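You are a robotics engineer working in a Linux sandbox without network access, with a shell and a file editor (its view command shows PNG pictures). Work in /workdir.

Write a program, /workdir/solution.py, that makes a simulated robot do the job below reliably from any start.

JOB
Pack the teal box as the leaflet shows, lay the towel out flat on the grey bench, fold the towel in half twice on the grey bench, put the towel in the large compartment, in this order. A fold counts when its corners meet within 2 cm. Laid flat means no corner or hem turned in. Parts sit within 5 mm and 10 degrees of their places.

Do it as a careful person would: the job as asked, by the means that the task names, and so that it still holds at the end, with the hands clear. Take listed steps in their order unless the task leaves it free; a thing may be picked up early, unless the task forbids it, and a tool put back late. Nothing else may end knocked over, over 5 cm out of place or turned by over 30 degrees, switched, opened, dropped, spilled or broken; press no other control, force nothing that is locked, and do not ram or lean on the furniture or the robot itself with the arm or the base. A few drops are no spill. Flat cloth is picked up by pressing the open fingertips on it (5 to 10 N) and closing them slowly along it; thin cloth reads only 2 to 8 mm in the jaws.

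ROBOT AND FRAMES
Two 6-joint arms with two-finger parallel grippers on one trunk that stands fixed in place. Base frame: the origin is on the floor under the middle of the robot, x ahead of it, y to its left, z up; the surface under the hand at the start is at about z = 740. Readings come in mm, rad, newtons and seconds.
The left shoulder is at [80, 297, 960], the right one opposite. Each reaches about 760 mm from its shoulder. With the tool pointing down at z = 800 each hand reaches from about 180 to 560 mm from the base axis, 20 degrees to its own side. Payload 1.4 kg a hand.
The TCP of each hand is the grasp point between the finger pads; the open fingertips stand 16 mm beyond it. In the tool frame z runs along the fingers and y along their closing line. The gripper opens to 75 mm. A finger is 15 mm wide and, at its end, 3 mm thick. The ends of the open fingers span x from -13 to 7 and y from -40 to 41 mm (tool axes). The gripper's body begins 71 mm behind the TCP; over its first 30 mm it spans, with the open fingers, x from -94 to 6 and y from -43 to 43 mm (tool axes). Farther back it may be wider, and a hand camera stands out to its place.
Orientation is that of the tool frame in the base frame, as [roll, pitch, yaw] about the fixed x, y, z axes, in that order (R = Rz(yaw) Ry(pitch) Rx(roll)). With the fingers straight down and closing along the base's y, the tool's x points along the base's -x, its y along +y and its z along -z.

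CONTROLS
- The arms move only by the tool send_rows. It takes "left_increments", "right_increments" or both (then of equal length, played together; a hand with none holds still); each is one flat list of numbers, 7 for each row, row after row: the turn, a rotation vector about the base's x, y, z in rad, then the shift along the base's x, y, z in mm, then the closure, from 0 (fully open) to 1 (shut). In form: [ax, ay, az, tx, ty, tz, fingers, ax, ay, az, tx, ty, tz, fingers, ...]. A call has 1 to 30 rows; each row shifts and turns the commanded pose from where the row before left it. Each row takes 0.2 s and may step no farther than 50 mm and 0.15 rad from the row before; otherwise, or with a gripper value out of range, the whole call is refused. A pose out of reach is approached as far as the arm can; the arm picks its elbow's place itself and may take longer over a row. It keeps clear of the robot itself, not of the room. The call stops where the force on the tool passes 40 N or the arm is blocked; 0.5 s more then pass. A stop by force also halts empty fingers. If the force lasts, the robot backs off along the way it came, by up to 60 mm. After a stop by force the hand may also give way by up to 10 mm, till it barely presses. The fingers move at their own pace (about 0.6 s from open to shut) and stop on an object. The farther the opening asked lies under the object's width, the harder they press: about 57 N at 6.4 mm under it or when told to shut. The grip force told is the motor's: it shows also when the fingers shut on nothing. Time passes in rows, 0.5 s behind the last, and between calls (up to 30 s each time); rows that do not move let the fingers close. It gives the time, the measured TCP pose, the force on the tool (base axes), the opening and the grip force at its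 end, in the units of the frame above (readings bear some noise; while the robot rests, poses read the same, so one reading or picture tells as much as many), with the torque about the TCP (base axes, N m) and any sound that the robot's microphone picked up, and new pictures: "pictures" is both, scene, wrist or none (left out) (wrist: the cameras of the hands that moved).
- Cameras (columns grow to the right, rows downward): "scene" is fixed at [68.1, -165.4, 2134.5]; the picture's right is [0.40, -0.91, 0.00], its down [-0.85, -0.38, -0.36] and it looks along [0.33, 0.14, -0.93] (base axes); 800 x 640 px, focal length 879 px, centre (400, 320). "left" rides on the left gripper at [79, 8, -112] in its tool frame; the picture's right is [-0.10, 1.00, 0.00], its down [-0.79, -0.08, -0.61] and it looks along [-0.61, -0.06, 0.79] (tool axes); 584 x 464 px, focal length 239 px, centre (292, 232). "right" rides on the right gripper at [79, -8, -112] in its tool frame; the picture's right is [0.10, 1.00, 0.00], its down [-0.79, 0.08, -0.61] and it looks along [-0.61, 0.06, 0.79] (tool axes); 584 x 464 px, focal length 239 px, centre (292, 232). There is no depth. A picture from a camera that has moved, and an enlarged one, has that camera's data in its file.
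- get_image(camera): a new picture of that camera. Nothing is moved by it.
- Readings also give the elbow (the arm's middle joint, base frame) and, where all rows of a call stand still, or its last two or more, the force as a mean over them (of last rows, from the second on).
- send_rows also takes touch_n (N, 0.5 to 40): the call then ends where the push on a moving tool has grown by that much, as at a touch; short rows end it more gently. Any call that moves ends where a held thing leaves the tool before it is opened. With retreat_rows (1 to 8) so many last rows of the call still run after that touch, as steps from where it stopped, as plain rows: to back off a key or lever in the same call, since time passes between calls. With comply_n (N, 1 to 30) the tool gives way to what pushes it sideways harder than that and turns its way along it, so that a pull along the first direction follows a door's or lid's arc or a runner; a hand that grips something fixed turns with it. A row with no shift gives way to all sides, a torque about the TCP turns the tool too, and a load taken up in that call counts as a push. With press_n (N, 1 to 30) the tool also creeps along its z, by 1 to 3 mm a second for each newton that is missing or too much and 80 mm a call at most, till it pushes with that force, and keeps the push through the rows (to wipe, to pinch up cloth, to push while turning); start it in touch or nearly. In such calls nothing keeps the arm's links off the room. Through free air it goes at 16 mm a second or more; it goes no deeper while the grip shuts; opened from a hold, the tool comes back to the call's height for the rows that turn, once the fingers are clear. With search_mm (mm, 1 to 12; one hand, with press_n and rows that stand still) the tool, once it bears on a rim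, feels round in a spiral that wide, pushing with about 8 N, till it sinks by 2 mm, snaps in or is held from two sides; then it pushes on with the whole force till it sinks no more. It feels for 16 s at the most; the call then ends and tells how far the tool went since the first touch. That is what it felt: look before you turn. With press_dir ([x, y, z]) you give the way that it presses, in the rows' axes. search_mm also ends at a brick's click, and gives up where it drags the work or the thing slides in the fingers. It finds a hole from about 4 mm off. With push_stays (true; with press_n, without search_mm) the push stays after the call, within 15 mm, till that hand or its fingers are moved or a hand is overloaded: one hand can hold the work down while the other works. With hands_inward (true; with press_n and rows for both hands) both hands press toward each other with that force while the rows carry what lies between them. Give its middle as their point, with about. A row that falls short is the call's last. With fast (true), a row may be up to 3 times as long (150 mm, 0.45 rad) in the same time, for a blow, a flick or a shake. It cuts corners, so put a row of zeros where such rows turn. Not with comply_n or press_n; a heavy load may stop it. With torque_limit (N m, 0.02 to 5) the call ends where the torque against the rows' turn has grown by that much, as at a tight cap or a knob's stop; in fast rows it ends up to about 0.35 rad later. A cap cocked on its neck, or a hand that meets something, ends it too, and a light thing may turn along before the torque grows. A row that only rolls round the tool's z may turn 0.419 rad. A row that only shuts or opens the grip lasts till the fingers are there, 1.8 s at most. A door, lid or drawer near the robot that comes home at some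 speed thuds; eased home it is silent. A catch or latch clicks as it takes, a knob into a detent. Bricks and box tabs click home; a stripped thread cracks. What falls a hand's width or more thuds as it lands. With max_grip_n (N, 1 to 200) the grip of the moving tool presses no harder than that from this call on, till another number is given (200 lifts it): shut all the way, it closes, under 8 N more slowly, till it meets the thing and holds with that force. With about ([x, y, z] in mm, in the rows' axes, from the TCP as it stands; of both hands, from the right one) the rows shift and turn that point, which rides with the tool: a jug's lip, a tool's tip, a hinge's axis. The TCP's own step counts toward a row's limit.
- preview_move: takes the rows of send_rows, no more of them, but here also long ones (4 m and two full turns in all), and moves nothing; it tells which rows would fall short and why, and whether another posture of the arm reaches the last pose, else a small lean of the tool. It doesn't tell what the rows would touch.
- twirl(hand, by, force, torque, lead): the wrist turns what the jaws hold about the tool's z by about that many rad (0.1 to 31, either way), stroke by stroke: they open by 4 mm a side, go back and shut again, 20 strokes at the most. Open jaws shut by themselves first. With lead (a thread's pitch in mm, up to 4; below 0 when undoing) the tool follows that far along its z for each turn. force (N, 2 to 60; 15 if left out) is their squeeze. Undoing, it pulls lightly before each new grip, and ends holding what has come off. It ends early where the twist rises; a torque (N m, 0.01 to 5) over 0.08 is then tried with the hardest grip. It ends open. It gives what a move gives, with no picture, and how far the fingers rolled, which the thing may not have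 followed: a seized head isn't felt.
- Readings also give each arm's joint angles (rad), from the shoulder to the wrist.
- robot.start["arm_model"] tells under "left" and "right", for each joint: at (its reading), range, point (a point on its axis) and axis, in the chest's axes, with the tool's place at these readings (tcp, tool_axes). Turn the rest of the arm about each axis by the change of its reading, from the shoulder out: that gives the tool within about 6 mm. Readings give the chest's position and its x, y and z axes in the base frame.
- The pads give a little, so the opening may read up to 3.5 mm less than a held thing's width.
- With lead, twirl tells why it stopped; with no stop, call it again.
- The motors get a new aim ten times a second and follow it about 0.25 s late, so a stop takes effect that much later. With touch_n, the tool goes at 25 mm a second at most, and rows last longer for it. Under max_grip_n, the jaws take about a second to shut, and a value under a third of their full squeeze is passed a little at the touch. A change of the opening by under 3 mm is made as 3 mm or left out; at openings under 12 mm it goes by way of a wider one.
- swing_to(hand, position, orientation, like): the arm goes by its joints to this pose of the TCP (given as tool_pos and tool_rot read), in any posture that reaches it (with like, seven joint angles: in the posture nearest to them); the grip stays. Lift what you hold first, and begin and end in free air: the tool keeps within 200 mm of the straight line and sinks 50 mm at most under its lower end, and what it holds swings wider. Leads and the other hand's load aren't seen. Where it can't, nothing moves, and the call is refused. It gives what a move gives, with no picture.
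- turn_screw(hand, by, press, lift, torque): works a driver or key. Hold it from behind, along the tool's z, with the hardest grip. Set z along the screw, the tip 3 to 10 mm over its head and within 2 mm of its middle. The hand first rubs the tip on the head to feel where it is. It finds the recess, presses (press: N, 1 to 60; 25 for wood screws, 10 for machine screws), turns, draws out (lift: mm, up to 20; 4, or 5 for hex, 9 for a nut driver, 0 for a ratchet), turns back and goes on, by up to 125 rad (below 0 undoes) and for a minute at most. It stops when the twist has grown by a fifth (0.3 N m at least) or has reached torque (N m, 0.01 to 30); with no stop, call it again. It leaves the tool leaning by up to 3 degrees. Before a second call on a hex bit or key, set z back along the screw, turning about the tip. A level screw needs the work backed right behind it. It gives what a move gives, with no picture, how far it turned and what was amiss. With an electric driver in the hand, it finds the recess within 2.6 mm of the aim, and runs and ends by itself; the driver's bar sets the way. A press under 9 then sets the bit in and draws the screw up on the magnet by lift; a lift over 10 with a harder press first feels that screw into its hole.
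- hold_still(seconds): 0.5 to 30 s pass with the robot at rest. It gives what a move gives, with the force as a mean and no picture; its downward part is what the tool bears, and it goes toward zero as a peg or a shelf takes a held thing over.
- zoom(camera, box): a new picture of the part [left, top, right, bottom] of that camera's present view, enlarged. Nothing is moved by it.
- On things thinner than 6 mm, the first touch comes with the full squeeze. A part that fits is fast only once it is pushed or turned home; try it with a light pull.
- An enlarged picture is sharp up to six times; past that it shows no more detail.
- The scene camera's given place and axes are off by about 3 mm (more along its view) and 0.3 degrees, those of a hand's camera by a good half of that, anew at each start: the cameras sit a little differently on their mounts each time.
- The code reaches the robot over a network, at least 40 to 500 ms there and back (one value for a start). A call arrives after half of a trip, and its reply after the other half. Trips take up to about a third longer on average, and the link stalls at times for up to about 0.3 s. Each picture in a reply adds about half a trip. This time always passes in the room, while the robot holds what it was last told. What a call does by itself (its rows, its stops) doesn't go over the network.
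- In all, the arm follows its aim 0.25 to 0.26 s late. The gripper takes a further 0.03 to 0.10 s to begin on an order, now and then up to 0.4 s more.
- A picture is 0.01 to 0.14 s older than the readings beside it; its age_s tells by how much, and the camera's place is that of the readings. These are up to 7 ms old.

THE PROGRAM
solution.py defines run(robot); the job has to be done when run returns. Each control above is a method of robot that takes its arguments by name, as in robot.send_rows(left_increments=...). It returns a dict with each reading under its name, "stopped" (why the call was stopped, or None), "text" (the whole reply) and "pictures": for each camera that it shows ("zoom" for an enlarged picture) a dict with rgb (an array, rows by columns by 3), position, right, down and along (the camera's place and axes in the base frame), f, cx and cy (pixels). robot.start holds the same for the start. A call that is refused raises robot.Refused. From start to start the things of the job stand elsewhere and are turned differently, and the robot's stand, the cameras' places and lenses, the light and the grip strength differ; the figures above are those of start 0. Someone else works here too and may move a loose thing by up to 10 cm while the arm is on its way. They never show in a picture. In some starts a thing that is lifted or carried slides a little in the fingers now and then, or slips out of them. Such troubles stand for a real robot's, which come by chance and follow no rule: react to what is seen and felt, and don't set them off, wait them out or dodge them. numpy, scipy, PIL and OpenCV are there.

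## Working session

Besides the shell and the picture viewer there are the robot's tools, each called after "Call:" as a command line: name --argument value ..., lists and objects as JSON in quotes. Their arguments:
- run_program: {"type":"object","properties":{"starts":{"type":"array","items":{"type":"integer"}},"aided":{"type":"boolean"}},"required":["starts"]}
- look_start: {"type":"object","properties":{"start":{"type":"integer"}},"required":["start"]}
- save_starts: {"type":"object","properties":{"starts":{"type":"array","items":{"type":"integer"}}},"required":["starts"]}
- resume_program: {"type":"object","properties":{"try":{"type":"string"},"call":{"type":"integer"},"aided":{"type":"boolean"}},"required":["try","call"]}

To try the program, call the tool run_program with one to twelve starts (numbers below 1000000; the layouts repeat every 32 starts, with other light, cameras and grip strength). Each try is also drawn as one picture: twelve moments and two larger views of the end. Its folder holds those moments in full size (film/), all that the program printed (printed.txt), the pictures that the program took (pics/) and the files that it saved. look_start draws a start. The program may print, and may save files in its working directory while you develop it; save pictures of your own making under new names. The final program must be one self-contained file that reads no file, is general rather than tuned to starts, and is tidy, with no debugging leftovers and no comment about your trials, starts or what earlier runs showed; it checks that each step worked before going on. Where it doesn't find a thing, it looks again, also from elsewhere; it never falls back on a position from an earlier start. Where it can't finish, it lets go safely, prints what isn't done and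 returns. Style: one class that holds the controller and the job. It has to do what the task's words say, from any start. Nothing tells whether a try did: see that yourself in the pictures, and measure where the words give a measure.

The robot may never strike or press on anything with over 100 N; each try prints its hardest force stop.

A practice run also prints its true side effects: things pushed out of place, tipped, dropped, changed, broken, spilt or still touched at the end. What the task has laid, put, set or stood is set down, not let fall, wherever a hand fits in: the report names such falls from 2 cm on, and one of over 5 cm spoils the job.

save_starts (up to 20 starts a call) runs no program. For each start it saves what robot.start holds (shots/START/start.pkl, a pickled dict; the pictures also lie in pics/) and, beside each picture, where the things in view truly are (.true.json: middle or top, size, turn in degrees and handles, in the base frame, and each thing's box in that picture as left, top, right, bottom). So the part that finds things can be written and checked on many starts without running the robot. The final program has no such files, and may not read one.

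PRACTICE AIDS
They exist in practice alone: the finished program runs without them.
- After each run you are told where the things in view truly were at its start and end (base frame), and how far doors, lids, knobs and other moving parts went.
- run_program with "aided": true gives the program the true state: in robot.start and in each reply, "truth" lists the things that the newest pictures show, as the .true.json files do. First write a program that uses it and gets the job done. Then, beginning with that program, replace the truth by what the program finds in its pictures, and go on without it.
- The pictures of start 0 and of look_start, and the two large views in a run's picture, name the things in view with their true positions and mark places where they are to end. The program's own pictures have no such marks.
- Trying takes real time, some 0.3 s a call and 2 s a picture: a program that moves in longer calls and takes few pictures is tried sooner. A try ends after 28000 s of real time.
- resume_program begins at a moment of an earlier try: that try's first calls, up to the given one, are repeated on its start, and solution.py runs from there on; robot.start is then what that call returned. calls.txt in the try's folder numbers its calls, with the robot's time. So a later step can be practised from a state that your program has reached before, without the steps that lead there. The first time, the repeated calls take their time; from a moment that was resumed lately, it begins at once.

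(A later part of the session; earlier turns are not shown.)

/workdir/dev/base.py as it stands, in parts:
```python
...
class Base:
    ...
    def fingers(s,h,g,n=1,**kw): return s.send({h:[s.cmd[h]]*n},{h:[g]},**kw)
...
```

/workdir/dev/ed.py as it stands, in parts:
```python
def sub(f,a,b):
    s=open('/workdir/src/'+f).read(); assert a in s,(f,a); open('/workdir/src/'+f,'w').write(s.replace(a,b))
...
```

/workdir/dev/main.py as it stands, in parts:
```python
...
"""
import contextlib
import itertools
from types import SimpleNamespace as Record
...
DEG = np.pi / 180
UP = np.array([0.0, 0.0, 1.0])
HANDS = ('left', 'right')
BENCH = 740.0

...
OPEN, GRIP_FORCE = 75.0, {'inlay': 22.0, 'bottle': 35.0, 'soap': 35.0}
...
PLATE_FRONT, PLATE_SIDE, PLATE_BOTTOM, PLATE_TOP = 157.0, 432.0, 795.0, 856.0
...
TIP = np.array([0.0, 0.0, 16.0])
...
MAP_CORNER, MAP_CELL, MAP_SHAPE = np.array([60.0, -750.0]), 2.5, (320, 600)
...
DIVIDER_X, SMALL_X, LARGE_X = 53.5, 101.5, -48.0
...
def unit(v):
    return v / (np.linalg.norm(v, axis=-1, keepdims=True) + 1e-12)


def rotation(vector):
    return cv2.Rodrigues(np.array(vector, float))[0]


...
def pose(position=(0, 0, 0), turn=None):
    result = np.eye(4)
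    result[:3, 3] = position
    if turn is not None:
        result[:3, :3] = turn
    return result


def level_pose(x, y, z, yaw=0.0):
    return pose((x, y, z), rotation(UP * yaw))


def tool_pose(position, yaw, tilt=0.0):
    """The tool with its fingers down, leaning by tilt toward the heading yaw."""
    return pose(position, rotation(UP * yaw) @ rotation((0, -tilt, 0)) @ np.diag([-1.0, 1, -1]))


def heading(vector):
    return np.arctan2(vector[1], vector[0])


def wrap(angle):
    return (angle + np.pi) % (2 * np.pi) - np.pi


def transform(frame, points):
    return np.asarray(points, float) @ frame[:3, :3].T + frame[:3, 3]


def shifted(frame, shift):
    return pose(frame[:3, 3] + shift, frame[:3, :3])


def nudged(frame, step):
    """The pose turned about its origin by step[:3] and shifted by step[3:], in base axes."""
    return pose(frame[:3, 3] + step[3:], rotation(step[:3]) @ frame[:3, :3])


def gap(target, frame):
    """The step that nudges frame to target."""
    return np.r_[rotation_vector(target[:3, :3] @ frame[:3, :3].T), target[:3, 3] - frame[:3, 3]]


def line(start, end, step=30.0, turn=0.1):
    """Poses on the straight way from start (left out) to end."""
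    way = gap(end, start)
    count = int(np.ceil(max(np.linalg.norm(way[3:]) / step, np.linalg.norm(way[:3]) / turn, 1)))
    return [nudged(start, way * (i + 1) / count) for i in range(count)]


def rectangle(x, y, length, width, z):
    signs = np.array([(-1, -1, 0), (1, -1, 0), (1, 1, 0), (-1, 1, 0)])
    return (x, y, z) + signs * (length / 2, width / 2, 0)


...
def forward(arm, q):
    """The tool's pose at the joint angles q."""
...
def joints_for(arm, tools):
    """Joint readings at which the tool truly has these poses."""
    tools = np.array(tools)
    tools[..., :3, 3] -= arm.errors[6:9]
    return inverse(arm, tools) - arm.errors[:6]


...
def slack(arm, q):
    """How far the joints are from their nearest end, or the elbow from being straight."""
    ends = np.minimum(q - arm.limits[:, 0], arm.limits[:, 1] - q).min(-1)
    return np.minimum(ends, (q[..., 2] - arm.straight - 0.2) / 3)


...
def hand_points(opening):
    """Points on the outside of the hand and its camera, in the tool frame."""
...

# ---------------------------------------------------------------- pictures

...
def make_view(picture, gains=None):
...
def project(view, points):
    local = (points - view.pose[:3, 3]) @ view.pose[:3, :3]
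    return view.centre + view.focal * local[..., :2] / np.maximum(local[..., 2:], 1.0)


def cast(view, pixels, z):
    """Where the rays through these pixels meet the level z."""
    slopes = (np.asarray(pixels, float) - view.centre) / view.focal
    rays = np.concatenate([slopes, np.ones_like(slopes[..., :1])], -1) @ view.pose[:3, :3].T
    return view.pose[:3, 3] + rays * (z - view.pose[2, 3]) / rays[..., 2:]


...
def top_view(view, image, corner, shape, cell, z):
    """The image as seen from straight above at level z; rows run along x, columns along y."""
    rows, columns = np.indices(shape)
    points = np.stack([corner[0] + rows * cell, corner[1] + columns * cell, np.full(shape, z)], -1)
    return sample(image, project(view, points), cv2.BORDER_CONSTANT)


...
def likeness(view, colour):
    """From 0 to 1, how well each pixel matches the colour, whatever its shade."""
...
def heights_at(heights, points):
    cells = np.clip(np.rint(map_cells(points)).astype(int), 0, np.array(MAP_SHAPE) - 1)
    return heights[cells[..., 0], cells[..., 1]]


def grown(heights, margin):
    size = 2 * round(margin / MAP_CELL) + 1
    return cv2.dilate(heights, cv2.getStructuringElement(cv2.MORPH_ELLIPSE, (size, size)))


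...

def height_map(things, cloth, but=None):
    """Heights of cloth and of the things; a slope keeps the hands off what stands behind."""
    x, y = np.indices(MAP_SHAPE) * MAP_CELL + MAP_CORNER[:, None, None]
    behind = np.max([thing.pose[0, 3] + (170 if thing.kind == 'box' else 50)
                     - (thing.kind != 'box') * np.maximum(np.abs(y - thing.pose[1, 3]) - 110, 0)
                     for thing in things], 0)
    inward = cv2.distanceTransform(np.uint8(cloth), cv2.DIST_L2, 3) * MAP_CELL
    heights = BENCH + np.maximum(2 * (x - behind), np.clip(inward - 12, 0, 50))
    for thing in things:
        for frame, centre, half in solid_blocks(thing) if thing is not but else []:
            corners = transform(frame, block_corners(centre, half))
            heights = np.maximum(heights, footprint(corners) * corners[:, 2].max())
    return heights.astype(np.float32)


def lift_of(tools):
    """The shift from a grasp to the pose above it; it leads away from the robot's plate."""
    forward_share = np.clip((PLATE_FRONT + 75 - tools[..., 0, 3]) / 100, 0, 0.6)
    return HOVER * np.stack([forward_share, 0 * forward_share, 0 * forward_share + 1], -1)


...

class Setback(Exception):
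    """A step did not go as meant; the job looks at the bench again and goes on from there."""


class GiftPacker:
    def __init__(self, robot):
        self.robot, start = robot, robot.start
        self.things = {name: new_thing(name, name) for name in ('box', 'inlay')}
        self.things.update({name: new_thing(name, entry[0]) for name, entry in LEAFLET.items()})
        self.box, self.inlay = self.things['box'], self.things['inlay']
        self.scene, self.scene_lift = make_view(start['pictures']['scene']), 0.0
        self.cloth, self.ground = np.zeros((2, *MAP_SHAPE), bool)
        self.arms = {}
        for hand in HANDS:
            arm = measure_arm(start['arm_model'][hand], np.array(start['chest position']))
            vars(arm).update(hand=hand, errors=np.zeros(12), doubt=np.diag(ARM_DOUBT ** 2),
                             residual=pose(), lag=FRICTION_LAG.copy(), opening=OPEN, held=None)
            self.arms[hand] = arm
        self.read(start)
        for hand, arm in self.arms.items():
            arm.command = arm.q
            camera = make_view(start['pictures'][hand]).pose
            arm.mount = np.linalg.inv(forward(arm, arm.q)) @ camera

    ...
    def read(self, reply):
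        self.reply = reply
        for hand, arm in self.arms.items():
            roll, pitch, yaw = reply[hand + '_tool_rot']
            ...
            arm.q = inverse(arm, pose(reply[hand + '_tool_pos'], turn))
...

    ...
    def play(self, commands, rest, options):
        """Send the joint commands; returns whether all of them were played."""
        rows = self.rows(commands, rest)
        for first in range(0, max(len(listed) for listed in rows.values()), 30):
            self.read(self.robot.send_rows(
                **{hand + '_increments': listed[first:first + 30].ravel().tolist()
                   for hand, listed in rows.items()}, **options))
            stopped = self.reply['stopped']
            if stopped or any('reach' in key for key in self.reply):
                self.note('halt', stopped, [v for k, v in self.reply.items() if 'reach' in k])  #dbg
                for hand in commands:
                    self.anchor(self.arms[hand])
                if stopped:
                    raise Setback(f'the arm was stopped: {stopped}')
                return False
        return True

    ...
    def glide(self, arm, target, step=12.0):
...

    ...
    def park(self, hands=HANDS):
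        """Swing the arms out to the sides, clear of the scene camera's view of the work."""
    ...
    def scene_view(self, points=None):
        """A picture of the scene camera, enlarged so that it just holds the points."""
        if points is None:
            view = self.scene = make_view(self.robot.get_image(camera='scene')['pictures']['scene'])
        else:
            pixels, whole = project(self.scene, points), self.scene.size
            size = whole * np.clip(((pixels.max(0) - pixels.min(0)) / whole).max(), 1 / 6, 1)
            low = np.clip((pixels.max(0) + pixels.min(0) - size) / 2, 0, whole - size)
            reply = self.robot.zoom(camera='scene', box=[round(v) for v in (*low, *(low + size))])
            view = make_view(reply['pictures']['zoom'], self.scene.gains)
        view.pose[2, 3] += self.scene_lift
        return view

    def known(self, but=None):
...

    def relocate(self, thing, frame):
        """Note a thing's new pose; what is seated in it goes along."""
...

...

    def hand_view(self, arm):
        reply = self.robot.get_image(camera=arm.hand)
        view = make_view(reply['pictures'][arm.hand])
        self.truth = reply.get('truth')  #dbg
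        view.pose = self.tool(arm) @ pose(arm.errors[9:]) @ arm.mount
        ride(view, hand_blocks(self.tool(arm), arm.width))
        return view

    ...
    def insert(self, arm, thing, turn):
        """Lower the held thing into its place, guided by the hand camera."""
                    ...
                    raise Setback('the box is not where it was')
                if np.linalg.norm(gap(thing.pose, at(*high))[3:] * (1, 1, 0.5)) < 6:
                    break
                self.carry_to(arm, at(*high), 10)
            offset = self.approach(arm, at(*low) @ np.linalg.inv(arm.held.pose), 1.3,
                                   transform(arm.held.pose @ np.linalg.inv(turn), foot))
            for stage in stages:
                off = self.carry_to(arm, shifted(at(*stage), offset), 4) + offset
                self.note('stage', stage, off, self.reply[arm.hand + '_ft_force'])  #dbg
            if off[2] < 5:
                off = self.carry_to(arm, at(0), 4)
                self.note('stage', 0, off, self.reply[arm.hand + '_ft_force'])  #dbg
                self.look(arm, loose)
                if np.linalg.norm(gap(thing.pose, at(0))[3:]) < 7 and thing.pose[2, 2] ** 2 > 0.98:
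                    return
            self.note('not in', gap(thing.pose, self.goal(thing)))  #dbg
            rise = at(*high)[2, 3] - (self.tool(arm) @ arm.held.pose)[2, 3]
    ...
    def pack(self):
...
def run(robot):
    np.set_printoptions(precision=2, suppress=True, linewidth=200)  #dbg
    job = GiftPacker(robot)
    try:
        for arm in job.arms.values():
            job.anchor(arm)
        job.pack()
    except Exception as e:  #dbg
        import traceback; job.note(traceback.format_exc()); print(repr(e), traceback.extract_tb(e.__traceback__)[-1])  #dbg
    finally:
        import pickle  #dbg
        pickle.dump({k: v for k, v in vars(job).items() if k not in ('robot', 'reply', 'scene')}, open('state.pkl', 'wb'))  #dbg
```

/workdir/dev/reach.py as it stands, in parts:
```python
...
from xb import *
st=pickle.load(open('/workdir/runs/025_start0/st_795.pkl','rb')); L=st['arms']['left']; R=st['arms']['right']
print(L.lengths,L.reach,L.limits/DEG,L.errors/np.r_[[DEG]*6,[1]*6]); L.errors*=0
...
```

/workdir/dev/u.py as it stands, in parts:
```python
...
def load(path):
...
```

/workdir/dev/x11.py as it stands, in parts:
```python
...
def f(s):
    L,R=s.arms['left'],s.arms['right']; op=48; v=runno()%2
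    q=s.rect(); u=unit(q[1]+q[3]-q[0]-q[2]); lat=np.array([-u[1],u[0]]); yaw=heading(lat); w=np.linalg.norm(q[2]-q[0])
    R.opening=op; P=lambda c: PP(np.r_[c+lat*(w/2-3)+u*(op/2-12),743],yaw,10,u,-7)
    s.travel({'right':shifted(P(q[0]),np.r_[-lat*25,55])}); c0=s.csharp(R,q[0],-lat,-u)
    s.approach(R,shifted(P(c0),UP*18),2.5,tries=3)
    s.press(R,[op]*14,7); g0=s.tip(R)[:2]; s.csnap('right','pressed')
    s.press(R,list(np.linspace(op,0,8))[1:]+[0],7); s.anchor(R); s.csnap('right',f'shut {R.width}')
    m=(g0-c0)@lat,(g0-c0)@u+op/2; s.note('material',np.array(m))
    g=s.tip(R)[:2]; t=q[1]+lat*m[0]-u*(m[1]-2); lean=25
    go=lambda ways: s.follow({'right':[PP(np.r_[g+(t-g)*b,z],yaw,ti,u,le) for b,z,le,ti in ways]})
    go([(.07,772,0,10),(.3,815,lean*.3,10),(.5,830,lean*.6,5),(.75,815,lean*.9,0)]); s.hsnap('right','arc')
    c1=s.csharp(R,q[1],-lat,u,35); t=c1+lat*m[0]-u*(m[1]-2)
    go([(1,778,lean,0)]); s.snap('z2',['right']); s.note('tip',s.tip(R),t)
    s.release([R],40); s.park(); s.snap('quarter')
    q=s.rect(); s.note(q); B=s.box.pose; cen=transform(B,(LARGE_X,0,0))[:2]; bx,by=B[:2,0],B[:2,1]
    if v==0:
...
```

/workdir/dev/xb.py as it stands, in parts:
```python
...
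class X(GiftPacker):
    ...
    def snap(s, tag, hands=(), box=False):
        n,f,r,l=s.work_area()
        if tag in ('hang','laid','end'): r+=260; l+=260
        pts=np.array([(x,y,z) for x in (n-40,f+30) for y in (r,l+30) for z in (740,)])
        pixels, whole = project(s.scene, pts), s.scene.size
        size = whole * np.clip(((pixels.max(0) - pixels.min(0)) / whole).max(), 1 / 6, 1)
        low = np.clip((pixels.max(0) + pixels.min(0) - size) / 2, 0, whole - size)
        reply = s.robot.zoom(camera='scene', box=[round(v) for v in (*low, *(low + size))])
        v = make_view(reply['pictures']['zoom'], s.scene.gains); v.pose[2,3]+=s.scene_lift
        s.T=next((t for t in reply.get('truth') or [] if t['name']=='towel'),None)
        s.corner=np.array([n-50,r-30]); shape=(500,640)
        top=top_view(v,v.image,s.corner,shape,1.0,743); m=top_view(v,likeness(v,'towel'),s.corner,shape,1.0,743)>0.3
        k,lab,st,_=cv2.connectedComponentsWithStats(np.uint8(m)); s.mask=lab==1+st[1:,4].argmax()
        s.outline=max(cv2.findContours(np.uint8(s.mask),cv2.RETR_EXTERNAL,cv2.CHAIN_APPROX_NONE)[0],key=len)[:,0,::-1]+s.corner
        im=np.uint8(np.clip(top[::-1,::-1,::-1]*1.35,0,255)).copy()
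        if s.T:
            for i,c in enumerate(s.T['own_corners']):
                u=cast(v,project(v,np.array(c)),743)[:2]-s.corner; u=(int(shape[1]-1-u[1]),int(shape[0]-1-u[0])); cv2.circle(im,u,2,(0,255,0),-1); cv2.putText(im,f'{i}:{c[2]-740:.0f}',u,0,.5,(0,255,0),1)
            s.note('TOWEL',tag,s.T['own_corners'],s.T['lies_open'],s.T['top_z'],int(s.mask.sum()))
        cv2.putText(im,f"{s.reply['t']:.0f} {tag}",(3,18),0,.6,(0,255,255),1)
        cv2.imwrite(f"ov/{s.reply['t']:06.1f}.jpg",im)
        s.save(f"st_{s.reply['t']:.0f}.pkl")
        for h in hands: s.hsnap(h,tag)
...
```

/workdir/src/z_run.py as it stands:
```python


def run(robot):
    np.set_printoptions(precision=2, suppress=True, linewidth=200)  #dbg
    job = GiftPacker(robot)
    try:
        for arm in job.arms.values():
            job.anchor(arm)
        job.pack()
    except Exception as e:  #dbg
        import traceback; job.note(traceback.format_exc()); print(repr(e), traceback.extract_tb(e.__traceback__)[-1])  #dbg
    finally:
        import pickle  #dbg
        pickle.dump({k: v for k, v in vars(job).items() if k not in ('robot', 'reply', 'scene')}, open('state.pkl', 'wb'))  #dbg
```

```bash
cd /workdir; cat > src/d_cloth.py <<'E'


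# ---------------------------------------------------------------- the towel's shape

def left_of(direction):
    return np.array([-direction[1], direction[0]])


def towel_mask(view, corner, size, thickness):
    """The largest patch of towel on a map with 1 mm cells, less what its thickness adds."""
    like = likeness(view, 'towel')
    seen = np.minimum(*[top_view(view, like, corner, size, 1.0, BENCH + z) for z in (1, thickness)])
    seen = cv2.morphologyEx(np.uint8(seen > 0.4), cv2.MORPH_CLOSE, np.ones((5, 5)))
    count, labels, stats, _ = cv2.connectedComponentsWithStats(seen)
    return labels == (1 + stats[1:, 4].argmax() if count > 1 else -1)


def towel_shape(view, corner, size):
    """What a picture shows of the towel: its points, its outline and the rectangle around it."""
    mask = towel_mask(view, corner, size, LAYER)
    if mask.sum() < 0.08 * TOWEL ** 2 or mask.sum() > mask[2:-2, 2:-2].sum():
        return None
    slab = towel_mask(view, corner, size, min(LAYER * TOWEL ** 2 / mask.sum(), 4 * LAYER))
    points = np.argwhere(mask) + corner
    outline = max(cv2.findContours(np.uint8(mask), cv2.RETR_EXTERNAL, cv2.CHAIN_APPROX_NONE)[0],
                  key=len)[:, 0, ::-1] + corner
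    spans = np.linalg.norm(outline[::3, None] - outline[::3], axis=2)
    ends = outline[::3][list(np.unravel_index(spans.argmax(), spans.shape))]
    corners = cv2.boxPoints(cv2.minAreaRect(np.float32(np.argwhere(slab) + corner))).astype(float)
    return Record(points=points, outline=outline, centre=points.mean(0), ends=ends, corners=corners,
                  share=slab.sum() / TOWEL ** 2, span=spans.max(),
                  size=np.sort(np.linalg.norm(corners[:2] - corners[1:3], axis=1)))


def sides_of(shape):
    """The sides of the rectangle around the towel, and by how much the cloth misses their ends."""
    sides = []
    for a, b in zip(shape.corners, np.roll(shape.corners, 1, 0)):
        across = left_of(unit(b - a))
        ends = np.array([a, b] if a[1] > b[1] else [b, a])
        misses = [np.linalg.norm(shape.outline - end, axis=1).min() for end in ends]
        sides.append(Record(ends=ends, length=np.linalg.norm(b - a), miss=max(misses),
                            inward=across * np.sign(across @ (shape.corners.mean(0) - a))))
    return sides


def is_folded(shape, times):
    """Whether the towel lies neatly, folded so many times."""
    least, most, miss = FOLDED_SIZES[times]
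    return (np.all((least <= shape.size) & (shape.size <= most))
            and max(side.miss for side in sides_of(shape)) < miss
            and shape.share * TOWEL ** 2 > 0.86 * shape.size.prod())


def tip_at(shape, point):
    """The tip of cloth next to a point, and the direction that leads into it."""
    point = shape.outline[np.linalg.norm(shape.outline - point, axis=1).argmin()]
    near = shape.points[np.linalg.norm(shape.points - point, axis=1) < 45]
    return Record(point=point, inward=unit(near.mean(0) - point))


def apex_of(shape):
    """The outline's farthest point from the line between its ends, and how far that is."""
    heights = np.abs((shape.outline - shape.ends[0]) @ left_of(unit(shape.ends[1] - shape.ends[0])))
    return shape.outline[heights.argmax()], heights.max()
E
cat > src/h_towel.py <<'E'

    # ------------------------------------------------------------ handling cloth

    def work_area(self):
        """The free bench beside the box: its near and far limit, the middle y of a lane across it
        and the y at which the towel is folded."""
        x, y = self.box.pose[:2, 3]
        return Record(near=max(x - 175, PLATE_FRONT + 58), far=x + 215,
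                      lane=np.clip(0, y - 445, y - 360), fold=min(y - 275, 60))

    def see_towel(self):
        self.park()
        corner, size = np.round(self.box.pose[:2, 3]) - (240, 760), (520, 900)
        view = self.scene_view(rectangle(*(corner + np.divide(size, 2)), *np.subtract(size, 80), BENCH))
        shape = towel_shape(view, corner, size)
        if shape is None:
            view = self.scene_view()  #dbg
            shape = towel_shape(self.scene_view(), MAP_CORNER, (800, 1500))
        self.sketch(view, shape)  #dbg
        if shape is None:
            raise Setback('the towel is not in sight')
        return shape

    def sketch(self, view=None, shape=None, tag=''):  #dbg
        import os, pickle; os.makedirs('ov', exist_ok=True)  #dbg
        corner, size = np.round(self.box.pose[:2, 3]) - (240, 660), (500, 780)  #dbg
        view = view or self.scene_view(rectangle(*(corner + np.divide(size, 2)), *size, BENCH))  #dbg
        im = np.uint8(np.clip(top_view(view, view.image, corner, size, 1.0, 743)[::-1, ::-1, ::-1] * 1.35, 0, 255)).copy()  #dbg
        px = lambda p: (int(size[1] - 1 - p[1] + corner[1]), int(size[0] - 1 - p[0] + corner[0]))  #dbg
        T = next((t for t in self.truth or [] if t['name'] == 'towel'), None)  #dbg
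        if shape: cv2.polylines(im, [np.int32([px(c) for c in shape.corners])], True, (255, 255, 0), 1); tag = f'{shape.share:.2f} {shape.size.round()} D{shape.span:.0f}'; self.note('SHAPE', tag, [round(s.miss) for s in sides_of(shape)], round(apex_of(shape)[1]))  #dbg
        for i, c in enumerate(T['own_corners'] if T else []):  #dbg
            u = px(cast(view, project(view, np.array(c)), 743)); cv2.circle(im, u, 3, (0, 255, 0), -1); cv2.putText(im, str(i), u, 0, .7, (0, 255, 0), 2)  #dbg
        if T: self.note('TOWEL', np.int32(T['own_corners']).tolist(), T['lies_open'], T['top_z'])  #dbg
        cv2.putText(im, f"{self.reply['t']:.0f} {tag}", (3, 34), 0, 1.2, (0, 255, 255), 3); cv2.imwrite(f"ov/{self.reply['t']:06.1f}t.jpg", im)  #dbg
        if shape: pickle.dump({k: v for k, v in vars(self).items() if k not in ('robot', 'reply', 'scene')}, open(f"st_{self.reply['t']:.0f}.pkl", 'wb'))  #dbg

    def hand_pose(self, arm, tip, yaw=None, freedom=0, lean=0.0, upright=45):
        """A pose in reach and clear of the box, with the fingertips at tip.

        Its heading is within freedom degrees of yaw, and the fingers lean to the left by lean.
        """
        tip = np.array(tip, float)
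        yaw = heading(tip - arm.base) if yaw is None else yaw
        most = np.interp(tip[2], (BENCH + 10, BENCH + 90), (55, 100))
        turns, tilts = np.array(list(itertools.product(range(-freedom, freedom + 1, 10),
                                                       np.arange(-20, most, 5)))).T
        tools = np.array([level_pose(*tip, yaw + turn * DEG) @ pose(turn=rotation((lean, 0, 0)))
                          @ tool_pose((0, 0, 0), 0, tilt * DEG) @ pose(-TIP)
                          for turn, tilt in zip(turns, tilts)])
        q = joints_for(arm, tools)
        room = slack(arm, q) / DEG
        points = hand_points(50) @ tools[:, :3, :3].transpose(0, 2, 1) + tools[:, None, :3, 3]
        heights = heights_at(self.obstacles, points)
        heights[points[..., 0] < PLATE_FRONT + 15] = PLATE_TOP + 10
        touching = ((heights > BENCH + 10) & (points[..., 2] < heights + 8)).any(1)
        cost = ((turns / 30) ** 2 + (tilts / upright) ** 2 + 2 * (q[:, 4] - np.pi / 2) ** 2
                + (q[:, 5] / 2) ** 2 + np.maximum(12 - room, 0) ** 2 / 12 + 15 * touching
                + 100 * (room < 2))
        if cost.min() > 100:
            raise Setback(f'the {arm.hand} hand does not reach the towel there')
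        return tools[cost.argmin()]

    def tip(self, arm):
        return transform(self.tool(arm), TIP)

    def carry(self, ways, step=20.0):
        """Take the hands that hold cloth through their lists of poses, in step with each other."""
        paths = {hand: [] for hand in ways}
        tips = [np.array([self.tool(self.arms[hand]), *way]) @ pose(TIP) for hand, way in ways.items()]
        for legs in zip(*(zip(way, way[1:]) for way in tips)):
            count = max(len(line(start, end, step)) for start, end in legs)
            for hand, (start, end) in zip(ways, legs):
                paths[hand] += [nudged(start, gap(end, start) * (i + 1) / count) @ pose(-TIP)
                                for i in range(count)]
        self.move(paths)
        self.note('carried', *[np.r_[self.tip(self.arms[h]), self.tip(self.arms[h]) - transform(w[-1], TIP), self.arms[h].width].round(1) for h, w in ways.items()])  #dbg
        if any(self.arms[hand].width < THINNEST for hand in ways):
            raise Setback('the towel slipped out of the fingers')

    def corner_seen(self, arm, guess, outward, thickness=LAYER):
        """Where the hand camera sees the corner near guess that sticks out in these directions.

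        One direction gives the very tip; two give the point where the two edges meet.
        """
        outward, corner = np.array(outward), np.round(guess) - 60
        view = self.hand_view(arm, arm.gains)
        points = np.argwhere(towel_mask(view, corner, (121, 121), thickness)) + corner
        points = points[np.linalg.norm(points - guess, axis=1) < 60]
        found = points[(points @ outward.sum(0)).argsort()[-4:]].mean(0) if len(points) > 80 else None
        im = cv2.resize(np.uint8(np.clip(view.image[:, :, ::-1] * 1.3, 0, 255)), None, fx=1, fy=1)  #dbg
        for p, c in ((guess, (255, 255, 0)), (guess if found is None else found, (0, 255, 255))): cv2.circle(im, tuple(np.int32(project(view, np.r_[p, 743]).clip(-999, 999))), 4, c, 2)  #dbg
        cv2.imwrite(f"ov/{self.reply['t']:06.1f}{arm.hand[0]}h.jpg", im[::-1, ::-1])  #dbg
        if found is None or np.linalg.norm(found - guess) > 50:
            raise Setback('the towel is not where it was')
        if len(outward) == 2:
            near = points[np.linalg.norm(points - found, axis=1) < 25]
            found = np.percentile(near @ outward.T, 99, axis=0) @ outward
        self.note('corner', arm.hand, found, found - guess)  #dbg
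        return found

    def press(self, hands, openings):
        """Press the fingertips down while the fingers go through these openings."""
        rows = [value for opening in openings for value in (0, 0, 0, 0, 0, 0, 1 - opening / OPEN)]
        self.read(self.robot.send_rows(**{hand + '_increments': rows for hand in hands},
                                       press_n=PINCH_FORCE, press_dir=[0, 0, -1], max_grip_n=200))
        self.note('press', *[np.r_[self.tip(self.arms[h]), self.arms[h].width, self.reply[h + '_ft_force'][2]].round(1) for h in hands], self.reply['stopped'])  #dbg

    def pinch(self, tools, thickness=LAYER):
        """Press the open fingers on the cloth and shut them; returns where they first touched."""
        arms = [self.arms[hand] for hand in tools]
        for arm in arms:
            above = shifted(tools[arm.hand], UP * (thickness + 6))
            self.approach(arm, above, 3.0, TIP, tries=2)
            if np.linalg.norm(gap(above, self.tool(arm))[3:5]) > 10:
                raise Setback(f'the {arm.hand} hand does not get to the towel')
        for _ in range(3):
            self.press(tools, [arms[0].opening] * 8)
            if min(self.reply[hand + '_ft_force'][2] for hand in tools) > 0.7 * PINCH_FORCE:
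                break
        touches = [self.tip(arm)[:2] for arm in arms]
        self.press(tools, [*np.linspace(arms[0].opening, 0, 8)[1:], 0])
        for arm in arms:
            arm.opening = 0.0
            self.anchor(arm)
        if min(arm.width for arm in arms) < THINNEST:
            self.misses += 1
            raise Setback('the fingers did not catch the towel')
        return touches

    def take_corners(self, grips, opening):
        """Pinch the towel at corners. A grip has the corner, its outward directions, the shift
        from it to the fingertips, the heading and how far that may be missed."""
        tools = {}
        for hand, (corner, _, shift, yaw, freedom) in grips.items():
            arm = self.arms[hand]
            radial = heading(corner - arm.base[:2])
            arm.opening = opening
            tools[hand] = self.hand_pose(arm, (*(corner + shift), BENCH + 3),
                                         radial + wrap(2 * (yaw - radial)) / 2, freedom)
        self.travel({hand: shifted(tool, UP * 55) for hand, tool in tools.items()})
        for hand, (corner, outward, *_) in grips.items():
            seen = self.corner_seen(self.arms[hand], corner, outward)
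            tools[hand] = shifted(tools[hand], np.r_[seen - corner, 0])
        self.pinch(tools)

    def take_tips(self, tips):
        """Pinch the top layer at these tips, given by hand; after a miss, scoop up all layers."""
        self.take_corners({hand: (tip.point, [-tip.inward], 26 * tip.inward, heading(tip.inward), 90)
                           for hand, tip in tips.items()}, (44.0, 64.0)[self.misses % 2])

    def take_hem(self, side):
        """Pinch both ends of a hem, closing along it; returns the span that draws it taut."""
        along = unit(side.ends[0] - side.ends[1])
        self.take_corners({hand: (end, [-side.inward, sign * along], 4 * side.inward - 15 * sign * along,
                                  heading(side.inward), 0)
                           for (hand, sign), end in zip(SIDES.items(), side.ends)}, 46.0)
        return np.linalg.norm(np.subtract(*map(self.tip, self.arms.values()))) + 24

    def hem_way(self, span, y, places, turns=(0, 0), freedom=0):
        """Poses for both hands that hold a hem across the bench at these places (x, z)."""
        return {hand: [self.hand_pose(self.arms[hand], (x, y + sign * span / 2, z), turn,
                                      max(freedom, 10 * (z > BENCH + 200))) for x, z in places]
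                for (hand, sign), turn in zip(SIDES.items(), turns)}

    def lift_hem(self, span, y, x, turns=(0, 0), freedom=0):
        """Lift what both hands hold until it hangs free, above the place (x, y)."""
        start = np.mean([self.tip(arm)[0] for arm in self.arms.values()])
        way = self.hem_way(span, y, [((start + x) / 2, BENCH + 220), (x, BENCH + 320)], turns, freedom)
        self.carry({hand: [shifted(self.tool(self.arms[hand]), UP * 45), *way[hand]] for hand in way}, 25)

    def hem_turns(self):
        """The hands' headings once the line between them is turned to run across the bench."""
        turn = heading(np.subtract(*map(self.tip, self.arms.values()))) - np.pi / 2
        return [wrap(heading(-self.tool(arm)[:, 0]) - turn) for arm in self.arms.values()]

    def release(self, hands, opening=36.0):
        self.set_fingers({hand: opening for hand in hands}, 2)
        tools = {hand: self.tool(self.arms[hand]) for hand in hands}
        self.move({hand: line(tool, shifted(tool, lift_of(tool)), 12) for hand, tool in tools.items()})

    def drop_towel(self):
        """Free the hands; what they still hold is first lowered to the bench."""
        area = self.work_area()
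        holding = [arm for arm in self.arms.values() if arm.opening == 0 and arm.width > THINNEST
                   and self.tip(arm)[2] > BENCH + 45]
        with contextlib.suppress(Setback):
            ways = {}
            for arm in holding:
                x, y, z = self.tip(arm)
                x, y = np.clip((x, y), (area.near + 80, area.lane - 190), (area.far - 130, area.lane + 190))
                if len(holding) == 1 and z > BENCH + 160:
                    y = area.lane
                ways[arm.hand] = [self.hand_pose(arm, (x, y, height), None, 90)
                                  for height in (z, BENCH + 30)]
            if ways:
                self.carry(ways)
        with contextlib.suppress(Setback):
            self.release([hand for hand, arm in self.arms.items() if arm.opening == 0] or HANDS, 50.0)

    # ------------------------------------------------------------ laying out and folding

    def draw_out(self, shape):
        """Hang the towel from one tip and draw it across the bench: its far end is a corner."""
        area = self.work_area()
        away = shape.centre if self.last_grip is None else self.last_grip
        tip = tip_at(shape, shape.outline[np.linalg.norm(shape.outline - away, axis=1).argmax()])
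        hand = 'left' if tip.point[1] > 0 else 'right'
        arm, sign, x = self.arms[hand], SIDES[hand], area.near + 140
        self.last_grip = None
        self.take_tips({hand: tip})
        here = self.tip(arm)
        places = [(*here[:2], BENCH + 110), (*(here[:2] + shape.centre) / 2, BENCH + 300)]
        places += [(x, area.lane + sign * y, BENCH + z)
                   for y, z in ((-130, 450), (-160, 400), (85, 95), (215, 10))]
        way = [self.hand_pose(arm, place, None, 20) for place in places]
        self.carry({hand: way[:3]}, 28)
        self.carry({hand: way[3:]}, 25)
        self.last_grip = self.tip(arm)[:2]
        self.release([hand])

    def take_pair(self, shape, points):
        points = sorted(points, key=lambda point: -point[1])
        self.take_tips({hand: tip_at(shape, point) for hand, point in zip(HANDS, points)})

    def lay_triangle(self, shape):
        """Stretch the towel between two opposite corners and lay it down folded along that line."""
        area = self.work_area()
        self.take_pair(shape, shape.ends)
        turns, x, span = self.hem_turns(), area.near + 50, 378
        self.lift_hem(span, area.lane, x + 20, turns, 60)
        self.carry(self.hem_way(span, area.lane, [(x, BENCH + 230), (x + 135, BENCH + 90),
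                                                  (x + 235, BENCH + 12)], turns, 60))
        self.release(HANDS)

    def lay_open(self, span, inward, freedom):
        """Lift the towel by the hem that is held and lay it down, drawing it over the bench."""
        area, turns = self.work_area(), self.hem_turns()
        across = np.subtract(*map(self.tip, self.arms.values()))[:2]
        if left_of(inward) @ across > 0:
            start, end = min(area.near + 300, area.far - 70), area.near + 12
        else:
            start, end = max(area.near + 10, PLATE_FRONT + 110), area.near + 312
        self.lift_hem(span, area.fold, start, turns, freedom)
        places = [(end + share * (start - end), BENCH + z) for share, z in (
            (1, 270), (0.74, 210), (0.38, 95), (0.16, 38), (0.05, 20), (0, 11))]
        self.carry(self.hem_way(span, area.fold, places, turns, freedom), 16)
        self.release(HANDS)

    def spread_out(self, shape):
        """Take the towel one step nearer to lying flat."""
        apex, height = apex_of(shape)
        tries = self.tries
        if shape.share > 0.68 and tries['open'] < 4:
            wanted = (1, -1)[tries['open'] % 3 == 1]
            side = min(sides_of(shape), key=lambda side: side.miss + abs(side.length - TOWEL) / 2
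                       - 14 * wanted * side.inward[0] - 8 * abs(side.inward[0]))
            tries['open'] += 1
            if side.miss < 22 and abs(side.inward[0]) > 0.8:
                self.lay_open(self.take_hem(side), side.inward, 0)
            else:
                self.take_pair(shape, side.ends)
                self.lay_open(264, side.inward, 40)
        elif shape.span > 380 and height > 170 and tries['triangle'] < 2:
            end = sorted(shape.ends, key=lambda point: -point[1])[tries['triangle']]
            inward = left_of(unit(end - apex))
            tries['triangle'] += 1
            self.take_pair(shape, [end, apex])
            self.lay_open(264, inward * np.sign(inward @ (shape.centre - apex)), 40)
        elif shape.span > 380 and tries['diagonal'] < 2:
            tries['diagonal'] += 1
            self.lay_triangle(shape)
        else:
            tries.clear()
            self.draw_out(shape)

    def fold_once(self, shape):
        """Lay the far half down away from the robot, and bring the held hem back over it."""
        area = self.work_area()
        span = self.take_hem(max(sides_of(shape), key=lambda side: side.inward[0]))
        x, y = max(area.near - 60, PLATE_FRONT + 55), area.fold
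        self.lift_hem(span, y, x + 20)
        self.carry(self.hem_way(span, y, [(x, BENCH + 280), (x + 115, BENCH + 237), (x + 215, BENCH + 175),
                                          (x + 300, BENCH + 90), (x + 235, BENCH + 95),
                                          (x + 180, BENCH + 74)]), 15)
        corners = [self.corner_seen(self.arms[hand], np.array([x + 110, y + sign * TOWEL / 2]),
                                    [(-1, 0), (0, sign)]) for hand, sign in SIDES.items()]
        middle, along = np.mean(corners, 0), unit(corners[0] - corners[1])
        inward = -left_of(along)
        if abs(np.linalg.norm(corners[0] - corners[1]) - TOWEL) > 25:
            raise Setback('the lower half of the towel does not lie flat')
        self.carry({hand: [self.hand_pose(self.arms[hand], (*(
            middle + sign * along * (span / 2 - 5) + ahead * inward), BENCH + z), heading(inward))
            for ahead, z in ((45, 52), (8, 38), (4, 20))] for hand, sign in SIDES.items()}, 6)
        self.release(HANDS, 30.0)

    def take_edge(self, arm, side, layers, opening):
        """Pinch all layers in the middle of a side, with the outer finger on the bench.

        Returns where the inner finger came down: along the side from its near end, and inward.
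        """
        near, far = sorted(side.ends, key=lambda end: end[0])
        along, thickness = unit(far - near), layers * LAYER
        arm.opening = opening
        self.travel({arm.hand: self.hand_pose(arm, (*(near + 40 * along), BENCH + 75), heading(along), 40)})
        corner = self.corner_seen(arm, near, [-along, -side.inward], thickness)
        spot = corner + (side.length / 2 - 3) * along + (opening / 2 - 12) * side.inward
        lean = np.sign(left_of(along) @ side.inward) * (4 + 1.5 * layers) * DEG
        tool = self.hand_pose(arm, (*spot, BENCH + 3), heading(along), 0, lean, 25)
        self.glide(arm, shifted(tool, UP * 50))
        touch = self.pinch({arm.hand: tool}, thickness + 4)[0] - corner
        return touch @ along, touch @ side.inward + opening / 2

    def fold_twice(self, shape):
        """Turn the right end of the folded towel over onto its left end."""
        arm = self.arms['left']
        ends = sorted(sides_of(shape), key=lambda side: side.length)[:2]
        right, left = sorted(ends, key=lambda side: -side.inward[1])
        inward, along = right.inward, -left_of(right.inward)
        aside, depth = self.take_edge(arm, right, 2, 48.0)
        self.note('material', aside, depth)  #dbg
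        start, corner = self.tip(arm)[:2], min(left.ends, key=lambda end: end[0])
        offset = aside * along - (depth - 2) * inward

        def arc(places):
            return {arm.hand: [self.hand_pose(arm, (*(start + share * (corner + offset - start)), BENCH + z),
                                              heading(along), 0, lean * DEG, 12) for share, z, lean in places]}

        self.carry(arc([(0.07, 32, 0), (0.3, 75, -7), (0.5, 90, -15), (0.78, 75, -22)]), 12)
        corner = self.corner_seen(arm, corner, [-along, inward], 2 * LAYER)
        self.carry(arc([(0.92, 55, -25), (1, 38, -25)]), 8)
        self.sketch(tag='z2')  #dbg
        self.release([arm.hand], 40.0)

    def stow(self, shape):
        """Carry the folded towel by its open side and draw it into the large compartment."""
        arm = self.arms['left']
        side = min(sides_of(shape), key=lambda side: side.inward[1])
        aside, depth = self.take_edge(arm, side, 4, 62.0)
        self.note('material', aside, depth)  #dbg
        self.csnap(arm)  #dbg
        here, yaw = self.tip(arm), heading(self.box.pose[:, 0])
        way = [self.hand_pose(arm, here + (*(ahead * side.inward), z), heading(left_of(side.inward)))
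               for ahead, z in ((5, 35), (50, 130), (70, 195))]
        way += [self.hand_pose(arm, transform(self.box.pose, (LARGE_X + aside - side.length / 2, y, z)), yaw)
                for y, z in ((-45, 200), (-45, 150), (-5, 100), (35, 52), (52, 26))]
        self.carry({arm.hand: way[:4]})
        self.sketch(tag='hang'); self.csnap(arm)  #dbg
        self.carry({arm.hand: way[4:]}, 8)
        self.csnap(arm)  #dbg
        self.release([arm.hand], 44.0)

    def csnap(self, arm):  #dbg
        cv2.imwrite(f"ov/{self.reply['t']:06.1f}{arm.hand[0]}z.jpg", cv2.convertScaleAbs(self.robot.get_image(camera=arm.hand)['pictures'][arm.hand]['rgb'][::-1, ::-1, ::-1], alpha=1.3))  #dbg

    def towel_step(self, shape):
        """Take the step that is due by the looks of the towel; returns whether none is left."""
        local = transform(np.linalg.inv(self.box.pose), np.c_[shape.centre[None], BENCH])[0]
        if np.abs(local[:2] - (LARGE_X, 0)).max() < 60:
            self.note('STOWED')  #dbg
            return True
        if is_folded(shape, 0):
            self.folds = 0
        elif self.folds is not None and self.folds < 2 and is_folded(shape, self.folds + 1):
            self.folds += 1
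        elif self.folds is not None and not is_folded(shape, self.folds):
            self.folds = None
        self.note('STEP', self.folds, dict(self.tries))  #dbg
        if self.folds is None:
            self.spread_out(shape)
        else:
            self.tries.clear()
            (self.fold_once, self.fold_twice, self.stow)[self.folds](shape)
        return False

    def do_towel(self, steps=45):
        self.obstacles = grown(height_map(self.known(), np.zeros(MAP_SHAPE), slope=60), 8)
        for _ in range(steps):
            try:
                if self.towel_step(self.see_towel()):
                    return
            except Setback as setback:
                print(setback)
                self.note('SETBACK', setback)  #dbg
                self.drop_towel()
        raise Setback('the towel is not folded and in the box')
E
python - <<'E'
import sys; sys.path.insert(0,'dev')
from ed import *
sub('a_head.py',"import contextlib\n","import collections\nimport contextlib\n")
sub('a_head.py',"HANDS = ('left', 'right')\n","HANDS, SIDES = ('left', 'right'), {'left': 1, 'right': -1}\n")
sub('a_head.py',"\n\nclass Setback","""
# The towel: its side, the thickness of a layer, the least opening that shows it in the fingers.
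TOWEL, LAYER, THINNEST, PINCH_FORCE = 300.0, 6.0, 1.5, 7.0
# Flat, folded once and twice: the least and the most size, and how far off a corner may lie.
FOLDED_SIZES = [((287, 287), (315, 315), 14), ((138, 288), (165, 316), 18),
                ((135, 135), (172, 172), 24)]


class Setback""")
sub('d_plan.py',"def height_map(things, cloth, but=None):","def height_map(things, cloth, but=None, slope=0):")
sub('d_plan.py',"np.maximum(2 * (x - behind), ","np.maximum(2 * (x - behind - slope), ")
sub('e_ctl.py',"""            camera = make_view(start['pictures'][hand]).pose
            arm.mount = np.linalg.inv(forward(arm, arm.q)) @ camera""","""            view = make_view(start['pictures'][hand])
            arm.mount, arm.gains = np.linalg.inv(forward(arm, arm.q)) @ view.pose, view.gains""")
sub('e_ctl.py',"        self.arms = {}\n","""        self.obstacles, self.folds, self.last_grip = None, None, None
        self.tries, self.misses = collections.Counter(), 0
        self.arms = {}
""")
sub('f_see.py',"""    def hand_view(self, arm):
        reply = self.robot.get_image(camera=arm.hand)
        view = make_view(reply['pictures'][arm.hand])""","""    def hand_view(self, arm, gains=None):
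        reply = self.robot.get_image(camera=arm.hand)
        view = make_view(reply['pictures'][arm.hand], gains)""")
sub('f_see.py',"            view = make_view(reply['pictures']['zoom'], self.scene.gains)\n","            view = make_view(reply['pictures']['zoom'], self.scene.gains)\n            self.truth = reply.get('truth')  #dbg\n")
sub('z_run.py',"        job.pack()\n","        job.pack()\n        job.do_towel()\n")
E
./build.sh
cat > dev/xr.py <<'E'
"""resume harness: reads /workdir/dev/xr.txt: state path, steps, folds"""
from main import *
import pickle, os, traceback, glob
np.set_printoptions(precision=1, suppress=True, linewidth=200)
def run(robot):
    cfg={}; exec(open('/workdir/dev/xr.txt').read(),cfg)
    s=GiftPacker.__new__(GiftPacker)
    vars(s).update(scene_lift=0.0,folds=None,last_grip=None,tries=collections.Counter(),misses=0)
    vars(s).update(pickle.load(open(glob.glob('/workdir/runs/'+cfg['state'])[0],'rb'))); s.robot=robot; s.read(robot.start); s.scene_view(); os.makedirs('ov',exist_ok=True)
    for a in s.arms.values():
        if not getattr(a,'gains',None) is not None: a.gains=s.hand_view(a).gains
    try:
        if 'pre' in cfg: cfg['pre'](s)
        s.do_towel(cfg['steps'])
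    except Setback: s.see_towel()
    except Exception as e: print(repr(e),traceback.extract_tb(e.__traceback__)[-1]); s.note(traceback.format_exc())
E
cat > dev/om.py <<'E'
"""om.py run cols width [t0 t1 [suffix regex]] -> t.jpg of ov/*.jpg"""
import sys,glob,cv2,numpy as np,os,re
a=sys.argv; d=sorted(glob.glob('/workdir/runs/'+a[1]+'*'))[-1]; cols,w=int(a[2]),int(a[3])
fs=sorted(glob.glob(d+'/ov/*.jpg')); t0,t1=(float(a[4]),float(a[5])) if len(a)>5 else (0,1e9); pat=a[6] if len(a)>6 else '[a-z]'
fs=[f for f in fs if t0<=float(re.match(r'\d+\.?\d*',os.path.basename(f))[0])<=t1 and re.search(pat+r'\.jpg',f)]
ims=[cv2.resize(cv2.imread(f),(w,int(w*.68)),interpolation=cv2.INTER_AREA) for f in fs]
while len(ims)%cols: ims.append(ims[0]*0)
cv2.imwrite('/workdir/dev/t.jpg',np.vstack([np.hstack(ims[i:i+cols]) for i in range(0,len(ims),cols)]),[1,88]); print(d,len(fs))
E
cat > dev/dry.py <<'E'
"""kinematics-only dry run of the towel steps over the layouts"""
import sys,pickle; sys.path.insert(0,'/workdir/dev')
from main import *
np.set_printoptions(precision=0, suppress=True, linewidth=200)
class D(GiftPacker):
    def tool(s,arm): return arm.T
    def move(s,paths,rest=1,**o):
        for h,p in paths.items():
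            a=s.arms[h]; q=joints_for(a,np.array(p)); sl=slack(a,q).min()/DEG; s.worst=min(s.worst,sl); a.T=p[-1]
            s.tilt=max(s.tilt,max(np.arccos(-t[2,2])/DEG*(t[2,3]<790) for t in p))
    def travel(s,t): s.move({h:[x] for h,x in t.items()})
    def approach(s,arm,t,*a,**k): s.move({arm.hand:[t]})
    def press(s,hands,ops):
        for h in hands: a=s.arms[h]; a.T=shifted(a.T,UP*(743-s.tip(a)[2])); a.width=5
    def anchor(s,a): pass
    def set_fingers(s,*a,**k): pass
    def corner_seen(s,arm,g,*a): return g
    def note(s,*a): pass
    def sketch(s,*a,**k): pass
    def csnap(s,*a): pass
def shape(poly):
    m=np.zeros((900,1500),np.uint8); c=np.array([0,-750]); cv2.fillPoly(m,[np.int32((np.array(poly)-c)[:,::-1])],1)
    import main; old=main.towel_mask; main.towel_mask=lambda *a:m>0; sh=main.towel_shape(None,c,m.shape); main.towel_mask=old; return sh
st=pickle.load(open('/workdir/runs/025_start0/st_795.pkl','rb'))
for bx,by in ((490,280),(490,480),(440,380),(390,280),(390,480),(340,380),(340,430)):
    s=D.__new__(D); vars(s).update(st); s.reply={'left_ft_force':[0,0,9],'right_ft_force':[0,0,9]}; s.misses=0; s.last_grip=None
    s.relocate(s.box,level_pose(bx,by,740,0)); s.obstacles=grown(height_map(s.known(),np.zeros(MAP_SHAPE),slope=60),8); A=s.work_area(); n,y,l=A.near,A.fold,A.lane
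    R=lambda x0,x1,y0,y1:[(x0,y0),(x1,y0),(x1,y1),(x0,y1)]; x=max(n-60,212)+110; o=[]
    for name,poly,fn,tr in (('dragR',[(bx,-40),(bx+60,-60),(bx-100,-170)],s.spread_out,{}),('dragL',[(n+140,l+170),(n+100,l-190),(n+180,l-190)],s.spread_out,{}),
        ('diag',[(n+140,l+210),(n+80,l),(n+140,l-210),(n+200,l)],s.spread_out,{}),('tri',[(n+290,l+210),(n+60,l),(n+290,l-210)],s.spread_out,{}),('tri2',[(n+290,l+210),(n+60,l),(n+290,l-210)],s.spread_out,{'triangle':1}),
        ('open',R(n+10,n+280,y-150,y+150),s.spread_out,{}),('openfar',R(n+30,n+310,y-150,y+150),s.spread_out,{'open':1}),('openside',R(n+10,n+310,y-150,y+100),s.spread_out,{}),
        ('f1',R(n+10,n+310,y-150,y+150),s.fold_once,{}),('f2',R(x,x+150,y-150,y+150),s.fold_twice,{}),('stow',R(x,x+150,y,y+151),s.stow,{})):
        for a in s.arms.values(): a.errors=np.zeros(12); a.T=tool_pose((300,a.base[1],950),0)
        s.tries=collections.Counter(tr); s.worst=99; s.tilt=0; s.last_grip=None
        try: fn(shape(poly)); o.append(f'{name} {s.worst:.0f}/{s.tilt:.0f}')
        except Setback as e: o.append(f'{name} FAIL {e}')
    print(bx,by,' | '.join(o))
E
python dev/dry.py
```

```text
Traceback (most recent call last):
  File "<stdin>", line 5, in <module>
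  File "/workdir/dev/ed.py", line 2, in sub
    s=open('/workdir/src/'+f).read(); assert a in s,(f,a); open('/workdir/src/'+f,'w').write(s.replace(a,b))
                                             ^^^^^^
AssertionError: ('a_head.py', '\n\nclass Setback')
Traceback (most recent call last):
  File "/workdir/dev/dry.py", line 3, in <module>
    from main import *
  File "/workdir/dev/main.py", line 845, in <module>
    class GiftPacker:
  File "/workdir/dev/main.py", line 1598, in GiftPacker
    def corner_seen(self, arm, guess, outward, thickness=LAYER):
                                                         ^^^^^
NameError: name 'LAYER' is not defined
```

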